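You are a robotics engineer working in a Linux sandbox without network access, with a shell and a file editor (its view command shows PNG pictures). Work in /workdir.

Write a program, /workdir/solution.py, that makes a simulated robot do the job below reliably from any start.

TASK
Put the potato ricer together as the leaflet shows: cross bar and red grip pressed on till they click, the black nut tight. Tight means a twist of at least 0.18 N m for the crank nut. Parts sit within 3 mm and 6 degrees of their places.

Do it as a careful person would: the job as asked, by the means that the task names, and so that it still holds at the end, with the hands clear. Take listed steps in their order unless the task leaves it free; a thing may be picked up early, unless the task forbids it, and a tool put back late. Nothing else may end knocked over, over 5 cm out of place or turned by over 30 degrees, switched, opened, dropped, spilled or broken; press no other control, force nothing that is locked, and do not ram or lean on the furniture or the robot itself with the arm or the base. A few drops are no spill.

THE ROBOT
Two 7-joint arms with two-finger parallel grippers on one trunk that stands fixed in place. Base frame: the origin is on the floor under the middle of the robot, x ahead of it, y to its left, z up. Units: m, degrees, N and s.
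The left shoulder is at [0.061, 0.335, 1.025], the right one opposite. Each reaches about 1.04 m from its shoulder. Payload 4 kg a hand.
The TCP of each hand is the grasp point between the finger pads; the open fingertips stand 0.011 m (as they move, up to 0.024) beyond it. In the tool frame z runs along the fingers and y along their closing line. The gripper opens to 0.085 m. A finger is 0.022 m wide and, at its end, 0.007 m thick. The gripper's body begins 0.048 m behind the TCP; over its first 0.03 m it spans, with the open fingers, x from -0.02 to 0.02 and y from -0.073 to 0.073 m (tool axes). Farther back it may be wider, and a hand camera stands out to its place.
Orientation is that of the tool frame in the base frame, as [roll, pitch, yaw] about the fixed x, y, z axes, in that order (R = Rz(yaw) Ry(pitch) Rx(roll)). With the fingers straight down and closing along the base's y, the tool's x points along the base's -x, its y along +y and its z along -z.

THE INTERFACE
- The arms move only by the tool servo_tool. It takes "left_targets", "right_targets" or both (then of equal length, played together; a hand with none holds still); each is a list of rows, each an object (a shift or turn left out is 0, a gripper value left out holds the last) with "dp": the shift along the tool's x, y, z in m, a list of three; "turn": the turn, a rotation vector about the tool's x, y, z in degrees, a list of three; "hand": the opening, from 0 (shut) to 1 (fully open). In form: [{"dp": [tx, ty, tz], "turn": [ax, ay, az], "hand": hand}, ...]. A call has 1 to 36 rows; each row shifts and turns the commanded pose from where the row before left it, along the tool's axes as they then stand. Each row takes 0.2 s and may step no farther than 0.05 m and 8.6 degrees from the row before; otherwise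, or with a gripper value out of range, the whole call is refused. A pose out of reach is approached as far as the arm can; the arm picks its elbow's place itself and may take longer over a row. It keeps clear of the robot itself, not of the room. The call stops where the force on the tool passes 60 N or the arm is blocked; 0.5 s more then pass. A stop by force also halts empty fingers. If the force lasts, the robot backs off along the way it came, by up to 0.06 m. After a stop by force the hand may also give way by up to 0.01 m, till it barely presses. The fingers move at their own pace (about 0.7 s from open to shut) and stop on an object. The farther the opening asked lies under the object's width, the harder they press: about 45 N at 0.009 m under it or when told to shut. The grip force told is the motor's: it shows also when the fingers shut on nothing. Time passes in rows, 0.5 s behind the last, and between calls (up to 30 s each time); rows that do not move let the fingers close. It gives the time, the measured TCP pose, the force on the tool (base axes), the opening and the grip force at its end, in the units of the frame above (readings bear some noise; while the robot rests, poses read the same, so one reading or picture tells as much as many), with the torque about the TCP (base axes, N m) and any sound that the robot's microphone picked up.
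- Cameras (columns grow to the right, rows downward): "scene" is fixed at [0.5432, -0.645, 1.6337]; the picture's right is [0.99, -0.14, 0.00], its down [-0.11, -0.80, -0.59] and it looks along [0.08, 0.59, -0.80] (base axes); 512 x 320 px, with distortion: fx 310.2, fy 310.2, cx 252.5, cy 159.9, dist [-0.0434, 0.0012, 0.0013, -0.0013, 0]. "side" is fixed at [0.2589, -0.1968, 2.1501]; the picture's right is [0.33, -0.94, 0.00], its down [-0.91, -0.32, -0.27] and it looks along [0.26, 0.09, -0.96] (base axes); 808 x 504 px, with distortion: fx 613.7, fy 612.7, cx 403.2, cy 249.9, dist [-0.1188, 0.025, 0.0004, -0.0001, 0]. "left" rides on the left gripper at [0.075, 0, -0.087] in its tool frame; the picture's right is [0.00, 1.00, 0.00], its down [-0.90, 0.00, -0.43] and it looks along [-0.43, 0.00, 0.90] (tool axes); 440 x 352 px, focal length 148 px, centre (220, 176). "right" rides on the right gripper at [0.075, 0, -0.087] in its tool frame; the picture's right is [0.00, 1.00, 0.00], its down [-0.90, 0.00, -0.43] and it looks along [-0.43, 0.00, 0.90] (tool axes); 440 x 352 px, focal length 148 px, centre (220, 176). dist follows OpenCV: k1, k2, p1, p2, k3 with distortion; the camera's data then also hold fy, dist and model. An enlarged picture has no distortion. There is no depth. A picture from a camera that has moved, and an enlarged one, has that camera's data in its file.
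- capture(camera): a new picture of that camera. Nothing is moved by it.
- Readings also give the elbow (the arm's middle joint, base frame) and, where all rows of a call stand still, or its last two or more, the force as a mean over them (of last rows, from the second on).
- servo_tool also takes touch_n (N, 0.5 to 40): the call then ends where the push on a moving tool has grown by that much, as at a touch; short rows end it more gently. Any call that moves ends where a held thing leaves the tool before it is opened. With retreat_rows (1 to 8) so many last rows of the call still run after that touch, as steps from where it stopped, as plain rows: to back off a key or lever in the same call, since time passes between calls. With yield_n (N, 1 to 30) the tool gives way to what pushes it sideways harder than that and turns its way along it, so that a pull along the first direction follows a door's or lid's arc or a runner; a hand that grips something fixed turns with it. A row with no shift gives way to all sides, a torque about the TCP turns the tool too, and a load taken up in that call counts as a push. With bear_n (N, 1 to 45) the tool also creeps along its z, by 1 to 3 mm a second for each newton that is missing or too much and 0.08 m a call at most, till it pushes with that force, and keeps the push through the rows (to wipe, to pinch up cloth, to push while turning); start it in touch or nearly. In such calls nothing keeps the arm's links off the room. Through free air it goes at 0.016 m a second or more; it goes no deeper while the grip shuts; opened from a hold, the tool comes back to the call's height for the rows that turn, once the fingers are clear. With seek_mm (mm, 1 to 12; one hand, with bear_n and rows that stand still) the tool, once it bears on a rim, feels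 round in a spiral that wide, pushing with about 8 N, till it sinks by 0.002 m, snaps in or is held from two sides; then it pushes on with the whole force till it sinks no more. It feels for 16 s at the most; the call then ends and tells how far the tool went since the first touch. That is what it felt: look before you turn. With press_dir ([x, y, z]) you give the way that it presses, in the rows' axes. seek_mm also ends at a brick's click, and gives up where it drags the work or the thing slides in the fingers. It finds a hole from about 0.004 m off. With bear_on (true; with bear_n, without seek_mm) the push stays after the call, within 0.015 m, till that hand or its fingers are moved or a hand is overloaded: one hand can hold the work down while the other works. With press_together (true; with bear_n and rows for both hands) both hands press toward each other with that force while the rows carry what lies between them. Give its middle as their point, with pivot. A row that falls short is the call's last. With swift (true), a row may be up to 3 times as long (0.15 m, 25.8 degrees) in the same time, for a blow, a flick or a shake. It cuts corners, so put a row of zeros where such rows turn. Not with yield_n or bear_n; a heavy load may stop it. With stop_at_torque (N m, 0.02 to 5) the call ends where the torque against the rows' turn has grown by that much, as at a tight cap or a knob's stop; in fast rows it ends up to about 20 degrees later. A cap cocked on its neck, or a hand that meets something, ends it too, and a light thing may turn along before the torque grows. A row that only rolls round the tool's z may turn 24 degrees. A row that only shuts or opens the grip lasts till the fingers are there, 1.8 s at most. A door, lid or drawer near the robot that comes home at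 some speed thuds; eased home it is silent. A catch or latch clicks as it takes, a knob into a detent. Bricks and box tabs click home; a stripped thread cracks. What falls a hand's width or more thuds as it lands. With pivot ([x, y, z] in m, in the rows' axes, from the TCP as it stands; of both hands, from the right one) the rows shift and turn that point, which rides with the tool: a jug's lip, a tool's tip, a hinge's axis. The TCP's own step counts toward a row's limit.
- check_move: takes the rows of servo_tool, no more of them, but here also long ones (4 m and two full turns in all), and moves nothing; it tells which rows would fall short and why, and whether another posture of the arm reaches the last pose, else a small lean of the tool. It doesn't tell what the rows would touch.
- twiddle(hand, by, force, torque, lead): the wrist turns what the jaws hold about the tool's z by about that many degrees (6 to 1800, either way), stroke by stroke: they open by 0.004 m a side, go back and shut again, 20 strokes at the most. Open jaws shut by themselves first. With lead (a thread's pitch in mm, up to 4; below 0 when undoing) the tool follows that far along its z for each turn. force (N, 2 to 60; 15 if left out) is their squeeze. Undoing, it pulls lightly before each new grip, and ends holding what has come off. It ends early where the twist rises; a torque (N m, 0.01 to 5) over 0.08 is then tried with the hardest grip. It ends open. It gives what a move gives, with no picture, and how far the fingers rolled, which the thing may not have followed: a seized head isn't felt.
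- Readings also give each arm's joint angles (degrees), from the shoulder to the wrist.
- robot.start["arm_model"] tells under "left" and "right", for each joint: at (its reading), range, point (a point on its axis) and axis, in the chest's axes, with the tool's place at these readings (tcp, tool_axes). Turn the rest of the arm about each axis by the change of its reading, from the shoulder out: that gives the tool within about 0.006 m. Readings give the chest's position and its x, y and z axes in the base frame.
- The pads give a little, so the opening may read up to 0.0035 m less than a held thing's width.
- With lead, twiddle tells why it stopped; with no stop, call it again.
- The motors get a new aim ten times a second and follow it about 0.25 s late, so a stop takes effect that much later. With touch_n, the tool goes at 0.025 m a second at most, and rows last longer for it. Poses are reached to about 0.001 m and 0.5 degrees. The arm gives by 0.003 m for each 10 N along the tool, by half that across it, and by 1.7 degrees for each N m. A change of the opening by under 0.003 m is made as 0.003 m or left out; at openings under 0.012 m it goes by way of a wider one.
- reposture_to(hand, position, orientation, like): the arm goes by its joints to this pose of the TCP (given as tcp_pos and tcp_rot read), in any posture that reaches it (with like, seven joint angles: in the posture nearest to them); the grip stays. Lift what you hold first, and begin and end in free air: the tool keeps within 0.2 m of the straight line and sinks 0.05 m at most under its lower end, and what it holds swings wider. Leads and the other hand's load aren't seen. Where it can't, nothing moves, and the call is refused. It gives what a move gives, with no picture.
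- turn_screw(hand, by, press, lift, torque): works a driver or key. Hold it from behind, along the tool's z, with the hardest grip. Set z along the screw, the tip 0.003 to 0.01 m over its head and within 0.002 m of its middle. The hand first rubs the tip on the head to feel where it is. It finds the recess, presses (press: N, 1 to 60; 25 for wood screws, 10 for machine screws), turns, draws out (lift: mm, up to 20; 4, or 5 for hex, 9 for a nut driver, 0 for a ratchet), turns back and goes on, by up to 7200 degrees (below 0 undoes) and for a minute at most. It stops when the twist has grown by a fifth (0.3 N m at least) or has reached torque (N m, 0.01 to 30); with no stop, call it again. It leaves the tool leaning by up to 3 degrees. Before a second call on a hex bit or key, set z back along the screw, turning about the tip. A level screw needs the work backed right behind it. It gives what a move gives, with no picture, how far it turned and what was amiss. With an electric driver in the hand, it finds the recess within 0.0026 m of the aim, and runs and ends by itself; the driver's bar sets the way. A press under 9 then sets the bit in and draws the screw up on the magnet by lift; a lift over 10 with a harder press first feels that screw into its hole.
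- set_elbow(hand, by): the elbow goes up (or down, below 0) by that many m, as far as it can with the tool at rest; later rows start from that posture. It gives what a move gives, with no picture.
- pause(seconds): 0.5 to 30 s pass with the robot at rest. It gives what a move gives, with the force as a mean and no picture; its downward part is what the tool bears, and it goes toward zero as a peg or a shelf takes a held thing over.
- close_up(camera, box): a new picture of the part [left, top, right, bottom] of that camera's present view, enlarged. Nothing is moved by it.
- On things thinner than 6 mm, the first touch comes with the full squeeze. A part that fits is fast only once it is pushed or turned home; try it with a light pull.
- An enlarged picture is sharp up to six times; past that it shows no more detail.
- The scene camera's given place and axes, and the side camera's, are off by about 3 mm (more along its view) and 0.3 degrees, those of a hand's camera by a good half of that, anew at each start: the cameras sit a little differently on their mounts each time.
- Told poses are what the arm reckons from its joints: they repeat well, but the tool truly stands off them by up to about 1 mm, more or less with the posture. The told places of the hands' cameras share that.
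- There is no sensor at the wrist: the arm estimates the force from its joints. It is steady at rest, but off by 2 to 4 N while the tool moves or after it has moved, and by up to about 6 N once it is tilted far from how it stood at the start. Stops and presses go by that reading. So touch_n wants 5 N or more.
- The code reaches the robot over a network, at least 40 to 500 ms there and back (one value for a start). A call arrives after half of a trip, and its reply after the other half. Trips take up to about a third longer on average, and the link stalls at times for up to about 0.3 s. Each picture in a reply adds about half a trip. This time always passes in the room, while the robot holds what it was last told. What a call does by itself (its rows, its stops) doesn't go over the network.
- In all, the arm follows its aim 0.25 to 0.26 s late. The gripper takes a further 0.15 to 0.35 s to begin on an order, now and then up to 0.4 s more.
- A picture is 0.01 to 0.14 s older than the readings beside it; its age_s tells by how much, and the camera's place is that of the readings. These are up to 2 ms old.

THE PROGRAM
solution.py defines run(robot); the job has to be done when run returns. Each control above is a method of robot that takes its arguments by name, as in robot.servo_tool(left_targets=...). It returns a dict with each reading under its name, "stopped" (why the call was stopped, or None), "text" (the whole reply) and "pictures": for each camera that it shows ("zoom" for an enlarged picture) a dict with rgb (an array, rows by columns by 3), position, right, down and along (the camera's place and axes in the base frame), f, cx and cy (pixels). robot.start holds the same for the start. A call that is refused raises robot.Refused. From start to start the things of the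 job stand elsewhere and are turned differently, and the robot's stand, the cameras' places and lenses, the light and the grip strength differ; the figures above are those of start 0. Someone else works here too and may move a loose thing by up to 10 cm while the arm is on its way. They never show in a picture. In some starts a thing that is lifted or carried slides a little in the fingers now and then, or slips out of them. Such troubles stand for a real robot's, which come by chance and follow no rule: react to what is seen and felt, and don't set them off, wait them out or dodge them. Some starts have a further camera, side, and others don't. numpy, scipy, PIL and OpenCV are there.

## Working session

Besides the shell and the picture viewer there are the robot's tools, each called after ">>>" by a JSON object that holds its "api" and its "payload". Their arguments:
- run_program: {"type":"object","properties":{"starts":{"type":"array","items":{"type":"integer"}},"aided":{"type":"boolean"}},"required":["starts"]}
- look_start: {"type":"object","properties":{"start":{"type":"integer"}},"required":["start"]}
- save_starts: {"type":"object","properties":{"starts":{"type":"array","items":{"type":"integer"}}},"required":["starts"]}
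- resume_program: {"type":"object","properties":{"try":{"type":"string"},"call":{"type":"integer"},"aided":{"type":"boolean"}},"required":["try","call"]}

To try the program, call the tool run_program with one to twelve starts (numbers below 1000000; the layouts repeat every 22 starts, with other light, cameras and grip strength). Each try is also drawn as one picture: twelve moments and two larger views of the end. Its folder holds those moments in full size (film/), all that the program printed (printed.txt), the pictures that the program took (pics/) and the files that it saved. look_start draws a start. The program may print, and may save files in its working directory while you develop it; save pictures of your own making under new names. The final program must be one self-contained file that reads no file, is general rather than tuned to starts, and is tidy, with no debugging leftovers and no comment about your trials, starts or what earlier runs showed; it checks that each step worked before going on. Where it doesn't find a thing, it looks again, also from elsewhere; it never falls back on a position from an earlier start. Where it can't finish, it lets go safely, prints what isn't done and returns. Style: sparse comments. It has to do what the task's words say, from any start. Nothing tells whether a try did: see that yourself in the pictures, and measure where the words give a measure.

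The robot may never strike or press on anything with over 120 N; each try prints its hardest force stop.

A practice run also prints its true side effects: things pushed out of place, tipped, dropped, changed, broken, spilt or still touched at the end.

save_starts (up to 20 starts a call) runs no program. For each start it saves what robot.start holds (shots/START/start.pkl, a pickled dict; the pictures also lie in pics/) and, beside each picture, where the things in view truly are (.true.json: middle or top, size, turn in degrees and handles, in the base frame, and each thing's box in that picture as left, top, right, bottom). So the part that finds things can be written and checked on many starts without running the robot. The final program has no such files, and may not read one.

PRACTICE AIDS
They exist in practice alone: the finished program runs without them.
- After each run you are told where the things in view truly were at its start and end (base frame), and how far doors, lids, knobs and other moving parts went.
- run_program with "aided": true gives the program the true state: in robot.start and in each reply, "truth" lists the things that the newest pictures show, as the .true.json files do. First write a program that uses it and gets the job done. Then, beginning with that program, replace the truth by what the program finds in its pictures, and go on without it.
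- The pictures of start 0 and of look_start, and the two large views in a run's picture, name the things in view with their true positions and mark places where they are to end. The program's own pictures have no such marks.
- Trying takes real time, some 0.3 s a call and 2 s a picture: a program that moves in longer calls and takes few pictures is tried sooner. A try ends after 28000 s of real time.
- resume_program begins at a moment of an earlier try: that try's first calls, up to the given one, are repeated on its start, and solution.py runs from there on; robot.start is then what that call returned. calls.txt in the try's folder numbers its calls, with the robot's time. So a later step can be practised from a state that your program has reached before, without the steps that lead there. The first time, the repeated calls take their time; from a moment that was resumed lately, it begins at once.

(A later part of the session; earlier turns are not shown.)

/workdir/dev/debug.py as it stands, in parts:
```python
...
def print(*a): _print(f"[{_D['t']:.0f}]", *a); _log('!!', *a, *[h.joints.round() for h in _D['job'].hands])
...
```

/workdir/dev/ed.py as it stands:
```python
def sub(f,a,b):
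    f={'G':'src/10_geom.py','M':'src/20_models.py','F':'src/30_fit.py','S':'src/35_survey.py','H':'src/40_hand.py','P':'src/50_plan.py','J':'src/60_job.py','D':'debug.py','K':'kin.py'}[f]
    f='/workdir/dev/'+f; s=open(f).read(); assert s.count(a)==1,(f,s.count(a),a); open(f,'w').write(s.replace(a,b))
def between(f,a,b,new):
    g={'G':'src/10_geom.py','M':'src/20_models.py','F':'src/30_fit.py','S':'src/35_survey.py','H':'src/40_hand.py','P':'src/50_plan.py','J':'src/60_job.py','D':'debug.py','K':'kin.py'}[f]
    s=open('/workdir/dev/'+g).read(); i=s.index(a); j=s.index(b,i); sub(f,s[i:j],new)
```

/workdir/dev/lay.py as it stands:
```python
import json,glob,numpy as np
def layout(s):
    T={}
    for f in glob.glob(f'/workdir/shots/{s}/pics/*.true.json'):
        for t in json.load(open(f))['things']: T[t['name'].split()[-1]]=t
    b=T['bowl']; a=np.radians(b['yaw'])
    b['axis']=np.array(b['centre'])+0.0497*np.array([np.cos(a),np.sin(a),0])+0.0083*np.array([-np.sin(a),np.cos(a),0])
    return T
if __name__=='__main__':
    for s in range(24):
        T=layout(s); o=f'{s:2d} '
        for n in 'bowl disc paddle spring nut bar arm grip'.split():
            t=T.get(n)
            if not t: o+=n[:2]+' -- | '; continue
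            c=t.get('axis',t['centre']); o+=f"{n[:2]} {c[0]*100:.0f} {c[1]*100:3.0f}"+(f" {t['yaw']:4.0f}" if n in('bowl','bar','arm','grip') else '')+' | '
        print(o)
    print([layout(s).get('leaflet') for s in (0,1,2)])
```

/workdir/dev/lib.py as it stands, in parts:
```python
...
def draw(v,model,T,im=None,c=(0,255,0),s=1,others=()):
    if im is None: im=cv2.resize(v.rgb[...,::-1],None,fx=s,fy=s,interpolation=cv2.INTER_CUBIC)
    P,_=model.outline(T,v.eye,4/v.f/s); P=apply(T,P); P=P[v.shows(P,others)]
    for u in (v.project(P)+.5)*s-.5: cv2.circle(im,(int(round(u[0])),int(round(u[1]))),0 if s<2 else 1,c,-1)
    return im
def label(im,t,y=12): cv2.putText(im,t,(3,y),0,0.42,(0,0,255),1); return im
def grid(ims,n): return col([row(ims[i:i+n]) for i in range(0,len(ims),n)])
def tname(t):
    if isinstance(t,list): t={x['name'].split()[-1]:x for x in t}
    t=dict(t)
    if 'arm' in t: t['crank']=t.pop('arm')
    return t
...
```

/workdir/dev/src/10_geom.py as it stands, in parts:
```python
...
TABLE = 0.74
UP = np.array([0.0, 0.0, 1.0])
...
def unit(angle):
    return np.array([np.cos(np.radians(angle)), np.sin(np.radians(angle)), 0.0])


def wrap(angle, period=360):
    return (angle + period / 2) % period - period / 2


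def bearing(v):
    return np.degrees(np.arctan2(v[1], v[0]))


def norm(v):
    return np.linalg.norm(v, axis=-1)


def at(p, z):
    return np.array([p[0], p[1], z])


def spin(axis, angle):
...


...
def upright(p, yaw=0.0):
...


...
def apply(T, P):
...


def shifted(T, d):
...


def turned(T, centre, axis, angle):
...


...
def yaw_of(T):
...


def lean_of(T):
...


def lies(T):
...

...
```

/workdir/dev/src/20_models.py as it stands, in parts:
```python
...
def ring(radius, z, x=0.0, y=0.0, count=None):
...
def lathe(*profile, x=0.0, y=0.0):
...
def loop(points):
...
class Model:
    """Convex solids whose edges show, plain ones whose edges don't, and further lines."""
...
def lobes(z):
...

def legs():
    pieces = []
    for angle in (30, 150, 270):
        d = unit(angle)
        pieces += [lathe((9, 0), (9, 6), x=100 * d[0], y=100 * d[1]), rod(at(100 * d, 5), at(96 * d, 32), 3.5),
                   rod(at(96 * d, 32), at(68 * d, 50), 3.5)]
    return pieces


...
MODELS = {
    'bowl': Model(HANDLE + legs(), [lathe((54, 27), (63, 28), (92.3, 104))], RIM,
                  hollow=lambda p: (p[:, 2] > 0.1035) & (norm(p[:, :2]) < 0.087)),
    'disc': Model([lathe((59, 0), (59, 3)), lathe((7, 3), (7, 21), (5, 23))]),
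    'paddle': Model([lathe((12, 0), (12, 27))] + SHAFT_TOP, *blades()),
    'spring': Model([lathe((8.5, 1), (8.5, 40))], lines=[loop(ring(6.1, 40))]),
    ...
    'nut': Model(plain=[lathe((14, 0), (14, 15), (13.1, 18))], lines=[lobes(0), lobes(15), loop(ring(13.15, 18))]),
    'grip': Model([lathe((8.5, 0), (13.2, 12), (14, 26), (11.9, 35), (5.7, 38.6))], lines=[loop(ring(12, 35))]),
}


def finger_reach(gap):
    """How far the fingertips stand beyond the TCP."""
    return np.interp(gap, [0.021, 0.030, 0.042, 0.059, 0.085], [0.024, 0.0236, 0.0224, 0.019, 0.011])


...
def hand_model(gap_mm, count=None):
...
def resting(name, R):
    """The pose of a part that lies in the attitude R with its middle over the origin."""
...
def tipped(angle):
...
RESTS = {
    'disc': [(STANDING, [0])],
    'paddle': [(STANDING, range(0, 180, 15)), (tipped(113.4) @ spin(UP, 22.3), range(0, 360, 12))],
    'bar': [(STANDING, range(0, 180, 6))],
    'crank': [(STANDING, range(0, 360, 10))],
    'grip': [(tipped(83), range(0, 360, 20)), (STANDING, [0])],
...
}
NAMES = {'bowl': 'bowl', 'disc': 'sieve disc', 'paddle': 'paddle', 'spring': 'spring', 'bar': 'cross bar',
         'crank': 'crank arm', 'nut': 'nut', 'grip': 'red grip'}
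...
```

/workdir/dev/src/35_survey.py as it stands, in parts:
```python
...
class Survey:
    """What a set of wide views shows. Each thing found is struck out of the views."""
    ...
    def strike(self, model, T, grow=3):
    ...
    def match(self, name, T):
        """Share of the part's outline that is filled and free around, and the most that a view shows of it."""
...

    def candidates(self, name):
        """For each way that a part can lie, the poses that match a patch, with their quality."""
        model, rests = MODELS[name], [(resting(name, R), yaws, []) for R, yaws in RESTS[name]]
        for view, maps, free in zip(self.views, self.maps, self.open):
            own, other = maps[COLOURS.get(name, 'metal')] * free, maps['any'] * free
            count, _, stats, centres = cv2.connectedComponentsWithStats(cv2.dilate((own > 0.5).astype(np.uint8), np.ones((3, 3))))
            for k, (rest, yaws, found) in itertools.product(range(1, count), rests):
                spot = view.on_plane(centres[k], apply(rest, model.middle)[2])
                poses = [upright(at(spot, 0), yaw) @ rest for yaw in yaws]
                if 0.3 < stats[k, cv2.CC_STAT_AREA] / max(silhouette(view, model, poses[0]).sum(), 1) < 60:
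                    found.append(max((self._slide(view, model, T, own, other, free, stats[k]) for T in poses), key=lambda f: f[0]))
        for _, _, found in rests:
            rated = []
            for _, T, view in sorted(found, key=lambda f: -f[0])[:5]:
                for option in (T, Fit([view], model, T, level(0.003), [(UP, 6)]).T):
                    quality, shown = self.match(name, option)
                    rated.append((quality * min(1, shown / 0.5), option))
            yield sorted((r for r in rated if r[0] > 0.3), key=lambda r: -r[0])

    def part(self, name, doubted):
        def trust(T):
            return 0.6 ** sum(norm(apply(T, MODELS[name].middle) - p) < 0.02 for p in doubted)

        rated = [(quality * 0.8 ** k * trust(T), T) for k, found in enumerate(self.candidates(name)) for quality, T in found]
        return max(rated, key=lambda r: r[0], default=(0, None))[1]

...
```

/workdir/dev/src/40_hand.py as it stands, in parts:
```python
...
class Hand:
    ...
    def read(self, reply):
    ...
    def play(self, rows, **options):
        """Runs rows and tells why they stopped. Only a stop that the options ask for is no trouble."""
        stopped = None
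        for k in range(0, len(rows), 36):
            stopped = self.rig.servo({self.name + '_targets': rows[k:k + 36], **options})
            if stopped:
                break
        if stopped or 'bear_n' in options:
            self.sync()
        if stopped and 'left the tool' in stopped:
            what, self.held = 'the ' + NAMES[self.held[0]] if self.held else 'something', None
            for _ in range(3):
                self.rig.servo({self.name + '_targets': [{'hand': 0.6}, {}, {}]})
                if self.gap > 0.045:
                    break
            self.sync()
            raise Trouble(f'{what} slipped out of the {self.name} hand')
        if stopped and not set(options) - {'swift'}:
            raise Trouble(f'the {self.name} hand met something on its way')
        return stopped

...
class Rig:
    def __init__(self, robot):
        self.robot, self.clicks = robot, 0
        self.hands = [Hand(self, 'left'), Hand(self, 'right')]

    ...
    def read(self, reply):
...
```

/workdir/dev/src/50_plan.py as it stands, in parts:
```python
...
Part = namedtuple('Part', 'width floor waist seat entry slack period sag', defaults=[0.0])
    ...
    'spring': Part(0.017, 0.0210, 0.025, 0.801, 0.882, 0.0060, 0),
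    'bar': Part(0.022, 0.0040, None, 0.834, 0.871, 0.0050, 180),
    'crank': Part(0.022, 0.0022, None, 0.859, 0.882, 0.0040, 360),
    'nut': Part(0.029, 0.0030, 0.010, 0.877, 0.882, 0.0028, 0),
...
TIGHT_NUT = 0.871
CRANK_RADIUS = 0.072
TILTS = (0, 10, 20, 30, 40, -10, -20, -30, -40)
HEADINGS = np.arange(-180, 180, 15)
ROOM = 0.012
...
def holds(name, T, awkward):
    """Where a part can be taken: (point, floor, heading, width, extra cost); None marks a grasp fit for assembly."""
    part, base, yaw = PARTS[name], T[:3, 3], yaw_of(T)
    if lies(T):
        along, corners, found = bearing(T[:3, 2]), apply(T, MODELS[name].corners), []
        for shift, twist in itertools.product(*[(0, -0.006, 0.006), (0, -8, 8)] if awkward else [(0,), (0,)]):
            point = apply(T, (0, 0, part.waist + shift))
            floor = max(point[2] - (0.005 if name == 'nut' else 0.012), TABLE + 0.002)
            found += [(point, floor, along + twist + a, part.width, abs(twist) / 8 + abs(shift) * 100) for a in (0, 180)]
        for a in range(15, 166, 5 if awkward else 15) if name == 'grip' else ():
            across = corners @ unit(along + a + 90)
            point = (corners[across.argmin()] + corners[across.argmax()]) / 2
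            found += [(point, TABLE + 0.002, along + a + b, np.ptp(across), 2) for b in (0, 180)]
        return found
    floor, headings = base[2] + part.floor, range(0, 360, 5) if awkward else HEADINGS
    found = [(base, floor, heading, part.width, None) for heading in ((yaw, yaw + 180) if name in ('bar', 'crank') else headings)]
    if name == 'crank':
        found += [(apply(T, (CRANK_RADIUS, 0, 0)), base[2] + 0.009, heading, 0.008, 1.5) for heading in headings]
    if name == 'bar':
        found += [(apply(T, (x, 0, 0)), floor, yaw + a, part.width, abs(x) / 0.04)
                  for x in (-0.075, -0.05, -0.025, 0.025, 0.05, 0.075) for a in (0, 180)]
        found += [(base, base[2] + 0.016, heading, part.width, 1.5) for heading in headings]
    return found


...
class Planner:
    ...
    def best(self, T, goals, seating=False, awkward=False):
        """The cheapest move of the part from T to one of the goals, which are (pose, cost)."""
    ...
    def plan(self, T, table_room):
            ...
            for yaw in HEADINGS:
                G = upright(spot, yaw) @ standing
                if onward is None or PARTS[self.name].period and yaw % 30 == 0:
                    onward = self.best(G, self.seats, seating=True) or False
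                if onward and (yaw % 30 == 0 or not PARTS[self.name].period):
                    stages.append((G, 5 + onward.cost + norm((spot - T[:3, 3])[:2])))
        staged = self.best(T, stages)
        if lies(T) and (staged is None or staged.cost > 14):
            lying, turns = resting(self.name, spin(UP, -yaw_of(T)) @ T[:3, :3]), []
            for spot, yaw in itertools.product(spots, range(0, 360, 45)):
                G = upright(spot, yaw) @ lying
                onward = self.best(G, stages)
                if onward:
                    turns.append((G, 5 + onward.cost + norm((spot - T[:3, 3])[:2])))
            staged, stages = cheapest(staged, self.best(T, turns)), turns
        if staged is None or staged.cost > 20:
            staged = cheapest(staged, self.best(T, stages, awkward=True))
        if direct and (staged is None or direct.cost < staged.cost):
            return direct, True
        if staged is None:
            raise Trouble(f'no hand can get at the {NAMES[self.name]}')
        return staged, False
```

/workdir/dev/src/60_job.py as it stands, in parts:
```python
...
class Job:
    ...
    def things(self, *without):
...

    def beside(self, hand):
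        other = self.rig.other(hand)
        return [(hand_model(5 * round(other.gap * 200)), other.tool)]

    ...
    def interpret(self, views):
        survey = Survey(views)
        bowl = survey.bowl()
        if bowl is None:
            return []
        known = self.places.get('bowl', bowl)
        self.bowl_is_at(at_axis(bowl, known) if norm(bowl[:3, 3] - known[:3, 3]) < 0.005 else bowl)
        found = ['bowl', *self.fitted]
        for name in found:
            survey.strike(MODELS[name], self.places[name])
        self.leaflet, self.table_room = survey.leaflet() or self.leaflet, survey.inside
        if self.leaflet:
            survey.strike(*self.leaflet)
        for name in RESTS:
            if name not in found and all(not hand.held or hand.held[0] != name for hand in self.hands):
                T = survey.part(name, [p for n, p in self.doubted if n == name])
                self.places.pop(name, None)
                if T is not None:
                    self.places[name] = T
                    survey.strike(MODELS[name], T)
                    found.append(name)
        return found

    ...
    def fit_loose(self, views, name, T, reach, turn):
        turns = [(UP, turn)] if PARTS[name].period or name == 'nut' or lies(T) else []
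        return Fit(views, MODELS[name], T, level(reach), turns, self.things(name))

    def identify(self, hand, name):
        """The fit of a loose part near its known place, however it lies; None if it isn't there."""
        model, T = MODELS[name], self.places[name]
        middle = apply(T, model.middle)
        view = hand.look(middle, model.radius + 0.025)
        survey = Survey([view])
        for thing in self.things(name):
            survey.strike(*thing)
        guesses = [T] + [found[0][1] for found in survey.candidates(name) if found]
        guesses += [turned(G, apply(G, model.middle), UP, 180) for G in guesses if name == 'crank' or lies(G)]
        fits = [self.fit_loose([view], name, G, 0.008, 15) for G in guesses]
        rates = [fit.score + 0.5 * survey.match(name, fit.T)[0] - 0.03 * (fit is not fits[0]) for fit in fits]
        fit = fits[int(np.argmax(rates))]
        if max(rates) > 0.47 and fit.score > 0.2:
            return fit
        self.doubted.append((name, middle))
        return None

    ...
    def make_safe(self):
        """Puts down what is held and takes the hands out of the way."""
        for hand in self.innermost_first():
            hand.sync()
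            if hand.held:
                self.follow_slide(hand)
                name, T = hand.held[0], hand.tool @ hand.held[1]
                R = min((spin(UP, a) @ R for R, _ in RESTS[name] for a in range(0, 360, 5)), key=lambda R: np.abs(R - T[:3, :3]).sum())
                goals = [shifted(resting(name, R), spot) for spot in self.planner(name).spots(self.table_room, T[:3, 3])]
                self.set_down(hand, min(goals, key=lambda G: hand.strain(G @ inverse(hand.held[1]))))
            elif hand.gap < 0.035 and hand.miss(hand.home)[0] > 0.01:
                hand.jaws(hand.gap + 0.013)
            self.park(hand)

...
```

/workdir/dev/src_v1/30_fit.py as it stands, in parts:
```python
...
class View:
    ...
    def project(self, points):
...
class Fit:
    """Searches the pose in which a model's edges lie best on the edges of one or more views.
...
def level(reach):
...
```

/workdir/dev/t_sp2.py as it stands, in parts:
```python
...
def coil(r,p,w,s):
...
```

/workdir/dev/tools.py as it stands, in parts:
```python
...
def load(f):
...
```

View /workdir/dev/m.png

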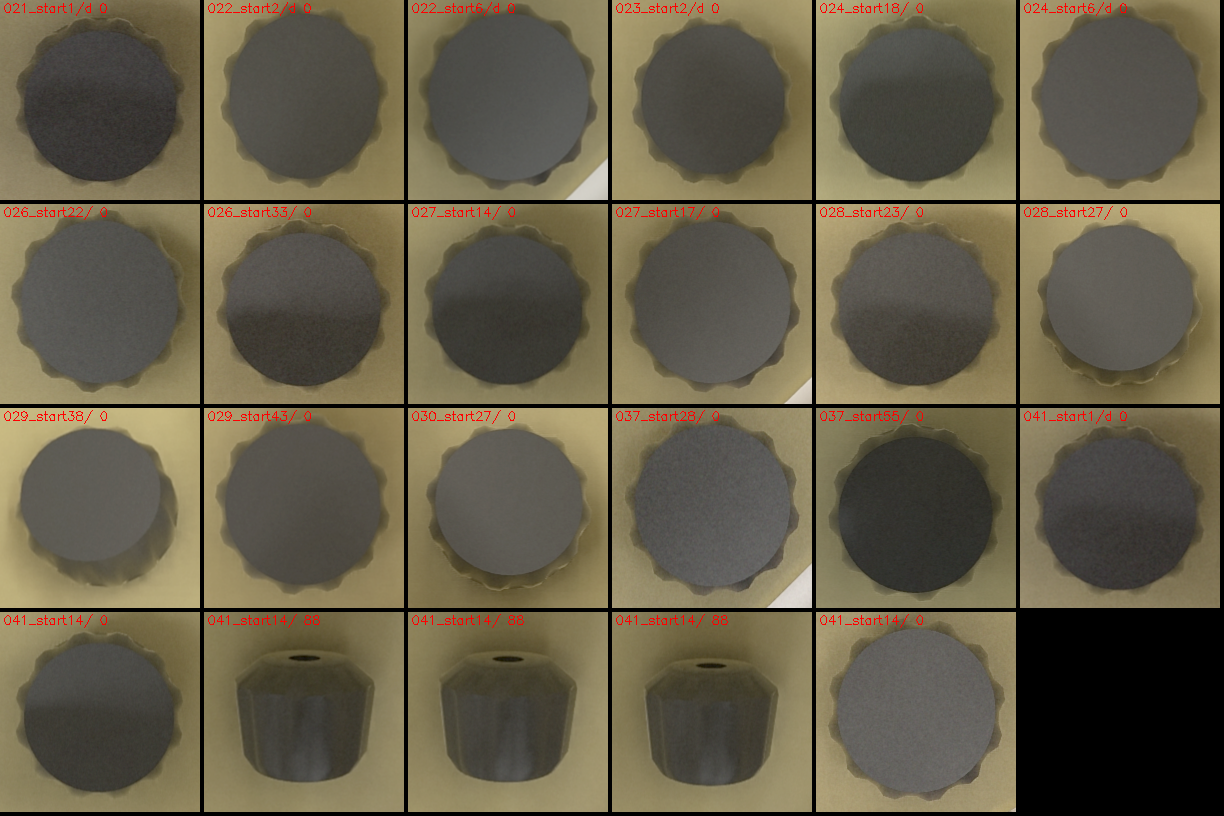

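```bash
cd /workdir; for f in $(grep -l "slipped" runs/0[23]*/log.txt runs/0[23]*/printed.txt 2>/dev/null); do echo "== $f"; grep -n -B3 "Trying again.*slipped" $f | grep -E "left the tool|slipped|plan " | cut -c1-170; done | head -90
```

```text
== runs/022_start16/log.txt
7-[22|19]    * stopped in row 1 (right hand): the held thing left the tool; the commanded pose is now the measured one
8:[22|19] !! Trying again: the disc slipped out of the right hand.
14-[38|33]    * stopped in row 1 (right hand): the held thing left the tool; the commanded pose is now the measured one
15:[38|33] !! Trying again: the disc slipped out of the right hand.
16-[39|34]    * stopped in row 1 (right hand): the held thing left the tool; the commanded pose is now the measured one
17:[39|34] !! Trying again: the part slipped out of the right hand.
== runs/026_start22/log.txt
153-[545|380]    * stopped in row 6 (left hand): the held thing left the tool; the commanded pose is now the measured one
154:[547|381] !! Trying again: the red grip slipped out of the left hand. [ 40.  44.  41.  87. -36.  52.  24.] [-37.   6. -37. 100.   4.  53.  -1.]
== runs/027_start15/log.txt
65-[190|139]    * stopped in row 1 (left hand): the held thing left the tool; the commanded pose is now the measured one
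66:[192|140] !! Trying again: the nut slipped out of the left hand. [ 36.  53.  11.  50.  -7.  68. -13.] [ -2.   4.   2. 100.  -2.  54.   5.]
== runs/027_start17/log.txt
9-[30|19]    * stopped in row 1 (left hand): the held thing left the tool; the commanded pose is now the measured one
10:[32|20] !! Trying again: the sieve disc slipped out of the left hand. [ 29.  61. -22.  61.  26.  42.  -9.] [-28.   8.  11.  92.  -4.  58.   5.]
== runs/028_start25/log.txt
53-[170|113]    * stopped in row 1 (left hand): the held thing left the tool; the commanded pose is now the measured one
54:[172|114] !! Trying again: the cross bar slipped out of the left hand. [ 39.  58.  45.  79. -21.  55. -78.] [-16.   5. -14. 100.  -0.  54.   3.]
62-[196|130]    * heard: thud | stopped in row 18 (left hand): the held thing left the tool; the commanded pose is now the measured one
63:[198|131] !! Trying again: the cross bar slipped out of the left hand. [ 26.  32.  14.  87. -11.  41.   8.] [-16.   5. -14. 100.  -0.  54.   3.]
== runs/029_start38/log.txt
9-[24|20]    * stopped in row 1 (right hand): the held thing left the tool; the commanded pose is now the measured one
10:[26|21] !! Trying again: the sieve disc slipped out of the right hand. [-23.   5. -21. 100.   1.  54.   2.] [ 0. 46.  9. 84. -8. 50. 11.]
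85-[241|199]    * stopped in row 1 (left hand): the held thing left the tool; the commanded pose is now the measured one
86:[242|200] !! Trying again: the crank arm slipped out of the left hand. [ 13.  59.  27.  61. -16.  60. -64.] [ 11.   4.  16. 100.  -3.  54.   6.]
94-[259|216]    * stopped in row 1 (left hand): the held thing left the tool; the commanded pose is now the measured one
95:[261|217] !! Trying again: the crank arm slipped out of the left hand. [ 13.  58.  24.  64. -13.  58. -62.] [ 11.   4.  16. 100.  -3.  54.   6.]
== runs/029_start43/log.txt
51-[146|110]    * stopped in row 1 (left hand): the held thing left the tool; the commanded pose is now the measured one
52:[148|111] !! Trying again: the cross bar slipped out of the left hand. [ 31.  72.  52.  48. -19.  74. -90.] [-16.   5. -14. 100.   0.  54.   3.]
== runs/037_start55/log.txt
108-[365|249]    * stopped in row 6 (right hand): the held thing left the tool; the commanded pose is now the measured one
109:[367|250] !! Trying again: the nut slipped out of the right hand. [ 31.   4.  37. 101.  -5.  54.   8.] [ 18.  34.   4. 112.  -5.   4.  -0.]
== runs/022_start16/printed.txt
1:[22] Trying again: the disc slipped out of the right hand.
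2:[38] Trying again: the disc slipped out of the right hand.
3:[39] Trying again: the part slipped out of the right hand.
== runs/026_start22/printed.txt
1:[547] Trying again: the red grip slipped out of the left hand.
== runs/027_start15/printed.txt
1:[192] Trying again: the nut slipped out of the left hand.
== runs/027_start17/printed.txt
1:[32] Trying again: the sieve disc slipped out of the left hand.
== runs/028_start25/printed.txt
1:[172] Trying again: the cross bar slipped out of the left hand.
2:[198] Trying again: the cross bar slipped out of the left hand.
== runs/029_start38/printed.txt
1:[26] Trying again: the sieve disc slipped out of the right hand.
2:[242] Trying again: the crank arm slipped out of the left hand.
3:[261] Trying again: the crank arm slipped out of the left hand.
== runs/029_start43/printed.txt
1:[148] Trying again: the cross bar slipped out of the left hand.
== runs/037_start55/printed.txt
2:[367] Trying again: the nut slipped out of the right hand.
```

```bash
cd /workdir/dev; cat > t_n2.py <<'E'
from lib import *
fs=[f for f in sorted(glob.glob('../runs/041_start14/dbg_*insp_nut.pkl'))]
def nutm(r0,z0,z1,rt):
    return Model(plain=[lathe((r0,0),(14,z0),(14,z1),(rt,18))],lines=[lobes(z0),lobes(z1),loop(ring(rt+.05,18)),loop(ring(r0+.05,0)),loop(ring(3.4,0))])
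ims=[]
for f in fs:
    d=pickle.load(open(f,'rb')); v=View(d['views'][-1]); t=tname(d['truth']).get('nut',{})
    if t['tilt']<45: continue
    v.rgb=np.clip((v.rgb/255.)**.6*255,0,255).astype(np.uint8)
    print(f,t['centre'],t['yaw'],d['T'][:3,2],d['T'][:3,3])
    for m in (MODELS['nut'],nutm(7.5,4,15,13.1)):
      for T in (d['T'],turned(d['T'],apply(d['T'],m.middle),UP,180)):
        fit=Fit([v],m,T,level(.004),[(UP,8)]); c=v.project(apply(fit.T,m.middle))
        im=draw(v,m,fit.T,s=2); im=cv2.getRectSubPix(im,(340,340),tuple(2*c)); ims.append(label(im,f'{fit.score:.2f}'))
cv2.imwrite('m.png',grid(ims[:8],4))
E
python t_n2.py
```

```text
../runs/041_start14/dbg_023_insp_nut.pkl [0.646, -0.495, 0.754] 88.0 [0.9955 0.0937 0.0175] [ 0.6367 -0.4983  0.755 ]
../runs/041_start14/dbg_026_insp_nut.pkl [0.62, -0.339, 0.754] 39.0 [-0.7065  0.7075  0.0175] [ 0.6257 -0.3458  0.755 ]
../runs/041_start14/dbg_027_insp_nut.pkl [0.62, -0.339, 0.754] 39.0 [ 0.7091 -0.7049  0.0175] [ 0.6144 -0.3336  0.755 ]
../runs/041_start14/dbg_028_insp_nut.pkl [0.62, -0.339, 0.754] 39.0 [-0.7233  0.6903  0.0175] [ 0.6259 -0.346   0.755 ]
../runs/041_start14/dbg_029_insp_nut.pkl [0.62, -0.339, 0.754] 39.0 [ 0.7071 -0.7069  0.0175] [ 0.6143 -0.3327  0.755 ]
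../runs/041_start14/dbg_030_insp_nut.pkl [0.62, -0.339, 0.754] 39.0 [ 0.7279 -0.6855  0.0175] [ 0.6135 -0.3345  0.755 ]
../runs/041_start14/dbg_033_insp_nut.pkl [0.54, 0.101, 0.749] -153.0 [0. 0. 1.] [0.5388 0.1014 0.74  ]
```

View /workdir/dev/m.png

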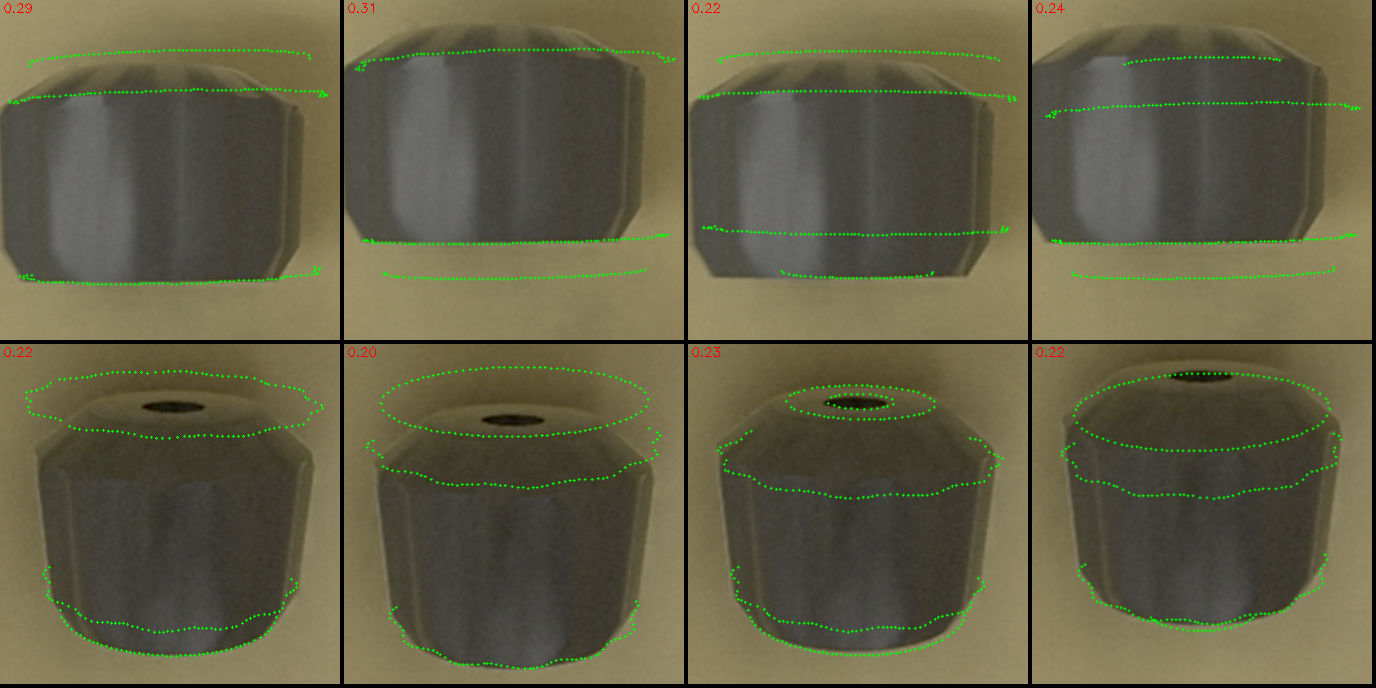

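```bash
cd /workdir/dev; cat > t_n3.py <<'E'
from lib import *
fs=[f for f in sorted(glob.glob('../runs/041_start14/dbg_*_nut.pkl')) if 'held' not in f]
data=[]
for f in fs:
    d=pickle.load(open(f,'rb')); t=tname(d['truth']).get('nut',{})
    if t['tilt']<45: continue
    v=View(d['views'][0]); 
    R=spin(UP,t['yaw'])@spin((1,0,0),90)
    data.append((f,v,d['T'],t))
def nutm(r0,z0,r,z1,rt): return Model([lathe((r0,0),(r,z0),(r,z1),(rt,18))],lines=[loop(ring(3.4,0))])
for P in ((7.5,3.7,14.6,15,13.1),(7.5,3.7,15,15,13.1),(7,3.6,14.6,14.4,13),(8.2,3.6,14.8,14.6,13.1),(6.5,4,14.8,14.6,13.1)):
    m=nutm(*P); out=[]
    for f,v,T,t in data:
        T=shifted(T,at(np.array(t['centre'])-apply(T,m.middle),0))
        F=[Fit([v],m,G,level(.008),[(UP,15)]) for G in (T,turned(T,apply(T,m.middle),UP,180))]; F.sort(key=lambda f:-f.score)
        out.append(f'{F[0].score:.2f}/{F[1].score:.2f}({wrap(bearing(F[0].T[:3,2])-t["yaw"]):.0f})')
    print(P,*out)
E
python t_n3.py
```

```text
(7.5, 3.7, 14.6, 15, 13.1) 0.53/0.41(96) 0.48/0.35(97) 0.44/0.44(-85) 0.45/0.32(96) 0.42/0.40(-82) 0.43/0.31(95) 0.40/0.40(-83) 0.35/0.35(153)
(7.5, 3.7, 15, 15, 13.1) 0.48/0.38(96) 0.41/0.31(96) 0.39/0.38(-89) 0.39/0.27(96) 0.39/0.36(-89) 0.39/0.27(96) 0.38/0.38(93) 0.22/0.22(153)
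(7, 3.6, 14.6, 14.4, 13) 0.55/0.41(96) 0.49/0.37(96) 0.44/0.42(96) 0.46/0.32(96) 0.41/0.41(-83) 0.45/0.30(95) 0.41/0.39(-83) 0.35/0.35(153)
(8.2, 3.6, 14.8, 14.6, 13.1) 0.52/0.41(96) 0.44/0.34(96) 0.40/0.39(96) 0.41/0.29(96) 0.38/0.37(94) 0.40/0.29(96) 0.39/0.36(94) 0.30/0.30(153)
(6.5, 4, 14.8, 14.6, 13.1) 0.50/0.39(96) 0.41/0.29(96) 0.41/0.40(-83) 0.39/0.28(96) 0.40/0.37(-82) 0.40/0.27(96) 0.39/0.39(-82) 0.30/0.30(153)
```

```bash
cd /workdir/dev; python - <<'E'
exec(open('t_n3.py').read().split('for P in')[0])
data=data[:7]
res=[]
for P in itertools.product((6,7,8),(3.3,3.8),(14.0,14.4),(14,15),(12.6,13.1)):
    m=nutm(*P); a=[];b=[]
    for f,v,T,t in data[:5]:
        T=upright(at(t['centre'],0),t['yaw']+96+180)@resting('nut',tipped(89))
        F=[Fit([v],m,G,level(.003),[(UP,5)]) for G in (T,turned(T,apply(T,m.middle),UP,180))]
        a.append(F[0].score); b.append(F[1].score)
    res.append((np.mean(a),P,np.round(a,2),np.round(b,2)))
res.sort(key=lambda r:-r[0])
for r in res[:6]: print(r)
m=nutm(*res[0][1]); ims=[]
for f,v,T,t in data[:4]:
    T=upright(at(t['centre'],0),t['yaw']+96+180)@resting('nut',tipped(89))
    for G in (T,turned(T,apply(T,m.middle),UP,180)):
        fit=Fit([v],m,G,level(.003),[(UP,5)]); c=v.project(apply(fit.T,m.middle)); w=View(dict(rgb=np.clip((v.rgb/255.)**.6*255,0,255).astype(np.uint8),position=v.eye,right=v.axes[0],down=v.axes[1],along=v.axes[2],f=v.f,cx=v.centre[0]+.5,cy=v.centre[1]+.5))
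        im=draw(w,m,fit.T,s=2); im=cv2.getRectSubPix(im,(300,300),tuple(2*c)); ims.append(label(im,f'{fit.score:.2f}'))
cv2.imwrite('m.png',grid(ims[:8],4))
E
```

```text
(np.float64(0.5063709914684296), (7, 3.3, 14.4, 15, 12.6), array([0.56, 0.55, 0.47, 0.5 , 0.45]), array([0.3 , 0.39, 0.43, 0.34, 0.42]))
(np.float64(0.5020538151264191), (6, 3.3, 14.4, 15, 12.6), array([0.58, 0.55, 0.44, 0.51, 0.43]), array([0.3 , 0.39, 0.41, 0.33, 0.4 ]))
(np.float64(0.4989179134368896), (8, 3.3, 14.4, 15, 12.6), array([0.56, 0.54, 0.47, 0.49, 0.44]), array([0.35, 0.38, 0.44, 0.33, 0.42]))
(np.float64(0.49540272951126096), (6, 3.3, 14.4, 15, 13.1), array([0.57, 0.54, 0.44, 0.49, 0.44]), array([0.29, 0.4 , 0.4 , 0.35, 0.39]))
(np.float64(0.49507997632026673), (7, 3.3, 14.4, 14, 12.6), array([0.57, 0.53, 0.45, 0.47, 0.46]), array([0.29, 0.39, 0.41, 0.33, 0.4 ]))
(np.float64(0.49154499769210813), (8, 3.3, 14.4, 14, 12.6), array([0.56, 0.53, 0.46, 0.46, 0.45]), array([0.32, 0.38, 0.42, 0.34, 0.4 ]))
```

View /workdir/dev/m.png

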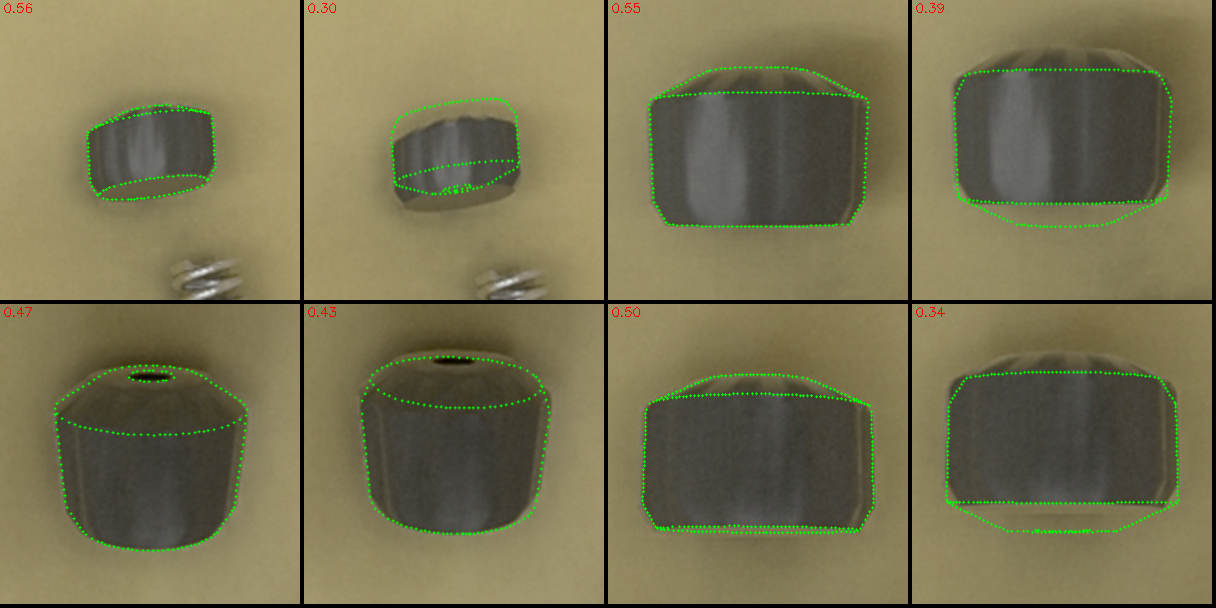

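```bash
cd /workdir/dev; cp -r src src_ctx5; cat > e_tmp.py <<'E'
from ed import *
sub(M,'''def legs():''','''def coil(z):
    return [at(6.9 * unit(20 * k), z + 5.5 * k / 18) for k in range(128)]


def legs():''')
sub(M,'''lines=[loop(ring(12, 35))]),
}
''','''lines=[loop(ring(12, 35))]),
}
# Other edges show on these parts when they lie.
LYING = {
    'spring': Model(plain=[lathe((5.7, 1), (5.7, 40))], lines=[coil(-0.1), coil(2.1)]),
    'nut': Model([lathe((7, 0), (14.4, 3.3), (14.4, 15), (12.6, 18))], lines=[loop(ring(3.4, 0))]),
}
''')
sub(M,'''NAMES = {''','''AFTER_A_FALL = {
    'bar': [(spin((1, 0, 0), 90), range(0, 360, 5))],
    'crank': [(tipped(-2.4) @ spin((1, 0, 0), roll), range(0, 360, 8)) for roll in (90, -90)],
    'nut': [(tipped(180), [0])],
}
NAMES = {''')
sub(S,'''    def candidates(self, name):''','''    def candidates(self, name, rests):''')
sub(S,'''for R, yaws in RESTS[name]]''','''for R, yaws in rests]''')
sub(S,'''    def part(self, name, doubted):''','''    def part(self, name, rests, doubted):''')
sub(S,'''[(quality * 0.8 ** k * trust(T), T) for k, found in enumerate(self.candidates(name)) for quality, T in found]''',
 '''[(quality * (0.8 if k else 1) * trust(T), T) for k, found in enumerate(self.candidates(name, rests)) for quality, T in found]''')
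sub(H,'''            what, self.held = 'the ' + NAMES[self.held[0]] if self.held else 'something', None
''','''            what = 'the ' + NAMES[self.held[0]] if self.held else 'something'
            self.rig.fallen.update(self.held[:1] if self.held else ())
            self.held = None
''')
sub(H,'''self.robot, self.clicks = robot, 0''','''self.robot, self.clicks, self.fallen = robot, 0, set()''')
sub(J,'''    def beside(self, hand):''','''    def rests(self, name):
        return RESTS[name] + AFTER_A_FALL.get(name, []) * (name in self.rig.fallen)

    def beside(self, hand):''')
sub(J,'''survey.part(name, [p''','''survey.part(name, self.rests(name), [p''')
sub(J,'''survey.candidates(name) if found''','''survey.candidates(name, self.rests(name)) if found''')
sub(J,'''for R, _ in RESTS[name] for a''','''for R, _ in self.rests(name) for a''')
sub(J,'''        return Fit(views, MODELS[name], T, level(reach), turns, self.things(name))''',
'''        model = LYING[name] if name in LYING and lies(T) else MODELS[name]
        return Fit(views, model, T, level(reach), turns, self.things(name))''')
sub(P,''''bar': Part(0.022, 0.0040, None,''',''''bar': Part(0.022, 0.0040, 0.029,''')
sub(P,''''crank': Part(0.022, 0.0022, None,''',''''crank': Part(0.022, 0.0022, 0.023,''')
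sub(P,'''    if lies(T):
        along, corners, found = bearing(T[:3, 2]), apply(T, MODELS[name].corners), []
''','''    if lean_of(T) > 150:
        return [(base, TABLE + 0.005, heading, part.width, 0) for heading in HEADINGS]
    if lies(T):
        along, corners, found = bearing(T[:3, 2]), apply(T, MODELS[name].corners), []
        offset, width = (CRANK_RADIUS, PIN_WIDTH) if name == 'crank' else (0, part.width)
''')
sub(P,'''apply(T, (0, 0, part.waist + shift))''','''apply(T, (offset, 0, part.waist + shift))''')
sub(P,'''along + twist + a, part.width, abs''','''along + twist + a, width, abs''')
sub(P,'''base[2] + 0.009, heading, 0.008, 1.5)''','''base[2] + 0.009, heading, PIN_WIDTH, 1.5)''')
sub(P,'''CRANK_RADIUS = 0.072
''','''CRANK_RADIUS = 0.072
PIN_WIDTH = 0.008
''')
sub(P,'''            lying, turns = resting(self.name, spin(UP, -yaw_of(T)) @ T[:3, :3]), []
            for spot, yaw in itertools.product(spots, range(0, 360, 45)):
                G = upright(spot, yaw) @ lying
                onward = self.best(G, stages)
                if onward:
                    turns.append((G, 5 + onward.cost + norm((spot - T[:3, 3])[:2])))
''','''            attitudes = [tipped(89) @ spin(UP, a) for a in HEADINGS] if lean_of(T) > 150 else [spin(UP, -yaw_of(T)) @ T[:3, :3]]
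            lying, turns = [resting(self.name, R) for R in attitudes], []
            for spot, yaw in itertools.product(spots, range(0, 360, 45)):
                onward = self.best(upright(spot, yaw) @ lying[0], stages)
                if onward:
                    turns += [(upright(spot, yaw) @ L, 5 + onward.cost + norm((spot - T[:3, 3])[:2])) for L in lying]
''')
E
python e_tmp.py; cat > t_id.py <<'E'
from lib import *
import types
names=sys.argv[1].split(','); fallen=set(names) if len(sys.argv)>2 else set()
for name in names:
  fs=sorted(glob.glob(f'../runs/0[234]*/dbg_*ident_{name}.pkl')+glob.glob(f'../runs/0[234]*/dbg_*insp_{name}.pkl')+glob.glob(f'../runs/04*/dbg_*_x_{name}.pkl'))
  margins=[]
  for f in fs:
    d=pickle.load(open(f,'rb')); t=tname(d['truth']).get(name)
    if not t or name not in d['places']: continue
    v=View(d['views'][0]); h=min(d['hands'],key=lambda h:norm(h[0][:3,3]-v.eye)); v.blockers=[(hand_model(round(h[1]*1000),11),h[0])]
    j=Job.__new__(Job); j.places=dict(d['places']); j.hands=[]; j.leaflet=None; j.doubted=[]; j.rig=types.SimpleNamespace(fallen=fallen)
    hand=types.SimpleNamespace(look=lambda *a:v); F=[]
    def fl(*a,F=F): F.append(Job.fit_loose(j,*a)); return F[-1]
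    j.fit_loose=fl; t0=time.time()
    fit=j.identify(hand,name); s=Survey([v]); [s.strike(*x) for x in j.things(name)]
    r=[(x.score+.5*s.match(name,x.T)[0],lean_of(x.T)) for x in F]
    good=max([a for a,l in r if abs(l-t['tilt'])<20],default=0); bad=max([a for a,l in r if abs(l-t['tilt'])>=20],default=0)
    e=norm((apply(fit.T,MODELS[name].middle)-t['centre'])[:2])*1000 if fit else -1
    margins.append(good-bad)
    if not fit or abs(lean_of(fit.T)-t['tilt'])>20 or good-bad<0.06 or t['tilt']>20: print(f[8:],f'eye {v.eye[2]:.2f} true {t["tilt"]} was {lean_of(d["places"][name]):.0f} ->',fit and round(lean_of(fit.T)),f'good {good:.2f} bad {bad:.2f} err {e:.1f} {time.time()-t0:.1f}s')
  print(name,len(margins),np.percentile(margins,[0,5,25,50]).round(2))
E
python t_id.py spring,nut 1
```

```text
027_start17/dbg_016_ident_spring.pkl eye 1.19 true 0 was 0 -> 0 good 0.76 bad 0.79 err 2.1 0.3s
041_start1/dbg_028_NOident_spring.pkl eye 1.19 true 90 was 89 -> None good 0.39 bad 0.00 err -1.0 0.1s
041_start1/dbg_029_NOident_spring.pkl eye 1.19 true 90 was 89 -> None good 0.42 bad 0.00 err -1.0 0.1s
041_start1/dbg_030_ident_spring.pkl eye 1.19 true 90 was 89 -> 89 good 0.53 bad 0.00 err 6.6 0.1s
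041_start1/dbg_031_insp_spring.pkl eye 0.84 true 90 was 89 -> 89 good 0.50 bad 0.38 err 2.8 0.6s
041_start1/dbg_034_insp_spring.pkl eye 0.92 true 179 was 0 -> 0 good 0.00 bad 0.60 err 1.7 0.2s
041_start1/dbg_045_NOident_spring.pkl eye 1.19 true 90 was 89 -> None good 0.43 bad 0.00 err -1.0 0.2s
041_start1/dbg_046_NOident_spring.pkl eye 1.19 true 90 was 89 -> None good 0.44 bad 0.00 err -1.0 0.3s
041_start1/dbg_047_ident_spring.pkl eye 1.19 true 90 was 89 -> 89 good 0.56 bad 0.00 err 6.9 0.2s
041_start1/dbg_048_insp_spring.pkl eye 0.84 true 90 was 89 -> 89 good 0.49 bad 0.43 err 3.0 0.5s
041_start1/dbg_051_insp_spring.pkl eye 0.92 true 175 was 0 -> 0 good 0.00 bad 0.63 err 3.9 0.4s
041_start12/dbg_026_ident_spring.pkl eye 1.19 true 90 was 89 -> 89 good 0.89 bad 0.52 err 97.0 0.3s
041_start12/dbg_027_NOident_spring.pkl eye 0.91 true 90 was 89 -> None good 0.38 bad 0.38 err -1.0 0.5s
041_start14/dbg_038_NOident_spring.pkl eye 1.19 true 90 was 89 -> None good 0.46 bad 0.00 err -1.0 0.2s
041_start14/dbg_039_ident_spring.pkl eye 1.19 true 90 was 89 -> 89 good 0.48 bad 0.00 err 2.8 0.2s
041_start14/dbg_040_NOident_spring.pkl eye 0.92 true 90 was 89 -> None good 0.45 bad 0.41 err -1.0 0.6s
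041_start7/dbg_028_ident_spring.pkl eye 1.19 true 90 was 89 -> 89 good 0.50 bad 0.35 err 2.1 0.3s
041_start7/dbg_029_NOident_spring.pkl eye 0.92 true 90 was 89 -> None good 0.46 bad 0.42 err -1.0 0.6s
spring 89 [-0.63  0.04  0.25  0.48]
024_start6/dbg_035_NOident_nut.pkl eye 0.90 true 0 was 0 -> None good 0.10 bad 0.00 err -1.0 0.2s
029_start26/dbg_032_NOident_nut.pkl eye 0.90 true 0 was 0 -> None good 0.05 bad 0.00 err -1.0 0.2s
041_start14/dbg_022_ident_nut.pkl eye 1.19 true 88 was 0 -> 89 good 0.73 bad 0.62 err 2.4 0.2s
041_start14/dbg_023_insp_nut.pkl eye 0.90 true 88 was 89 -> 89 good 0.71 bad 0.56 err 2.3 0.5s
041_start14/dbg_026_insp_nut.pkl eye 0.85 true 88 was 89 -> 89 good 0.60 bad 0.54 err 0.9 0.4s
041_start14/dbg_027_insp_nut.pkl eye 0.93 true 88 was 89 -> 89 good 0.80 bad 0.52 err 1.3 0.6s
041_start14/dbg_028_insp_nut.pkl eye 0.85 true 88 was 89 -> 89 good 0.60 bad 0.57 err 1.1 0.5s
041_start14/dbg_029_insp_nut.pkl eye 0.93 true 88 was 89 -> 89 good 0.76 bad 0.53 err 0.9 0.6s
041_start14/dbg_030_insp_nut.pkl eye 0.85 true 88 was 89 -> 89 good 0.59 bad 0.54 err 1.7 0.5s
041_start14/dbg_033_insp_nut.pkl eye 0.90 true 180 was 0 -> 0 good 0.00 bad 0.71 err 1.1 0.5s
042_start1/dbg_001_x_nut.pkl eye 0.95 true 180 was 0 -> 0 good 0.00 bad 0.71 err 0.4 0.5s
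042_start1/dbg_002_x_nut.pkl eye 0.95 true 180 was 0 -> 0 good 0.00 bad 0.70 err 0.2 0.4s
042_start1/dbg_003_x_nut.pkl eye 0.89 true 180 was 0 -> 0 good 0.00 bad 0.76 err 0.3 0.6s
042_start1/dbg_004_x_nut.pkl eye 0.89 true 180 was 0 -> 0 good 0.00 bad 0.71 err 0.4 0.5s
nut 86 [-0.76 -0.52  0.24  0.33]Traceback (most recent call last):
  File "/workdir/dev/e_tmp.py", line 2, in <module>
    sub(M,'''def legs():''','''def coil(z):
        ^
NameError: name 'M' is not defined
```

```bash
cd /workdir/dev; cat ed.py; diff -r src src_ctx5 && echo same
```

```text
def sub(f,a,b):
    f={'G':'src/10_geom.py','M':'src/20_models.py','F':'src/30_fit.py','S':'src/35_survey.py','H':'src/40_hand.py','P':'src/50_plan.py','J':'src/60_job.py','D':'debug.py','K':'kin.py'}[f]
    f='/workdir/dev/'+f; s=open(f).read(); assert s.count(a)==1,(f,s.count(a),a); open(f,'w').write(s.replace(a,b))
def between(f,a,b,new):
    g={'G':'src/10_geom.py','M':'src/20_models.py','F':'src/30_fit.py','S':'src/35_survey.py','H':'src/40_hand.py','P':'src/50_plan.py','J':'src/60_job.py','D':'debug.py','K':'kin.py'}[f]
    s=open('/workdir/dev/'+g).read(); i=s.index(a); j=s.index(b,i); sub(f,s[i:j],new)
same
```

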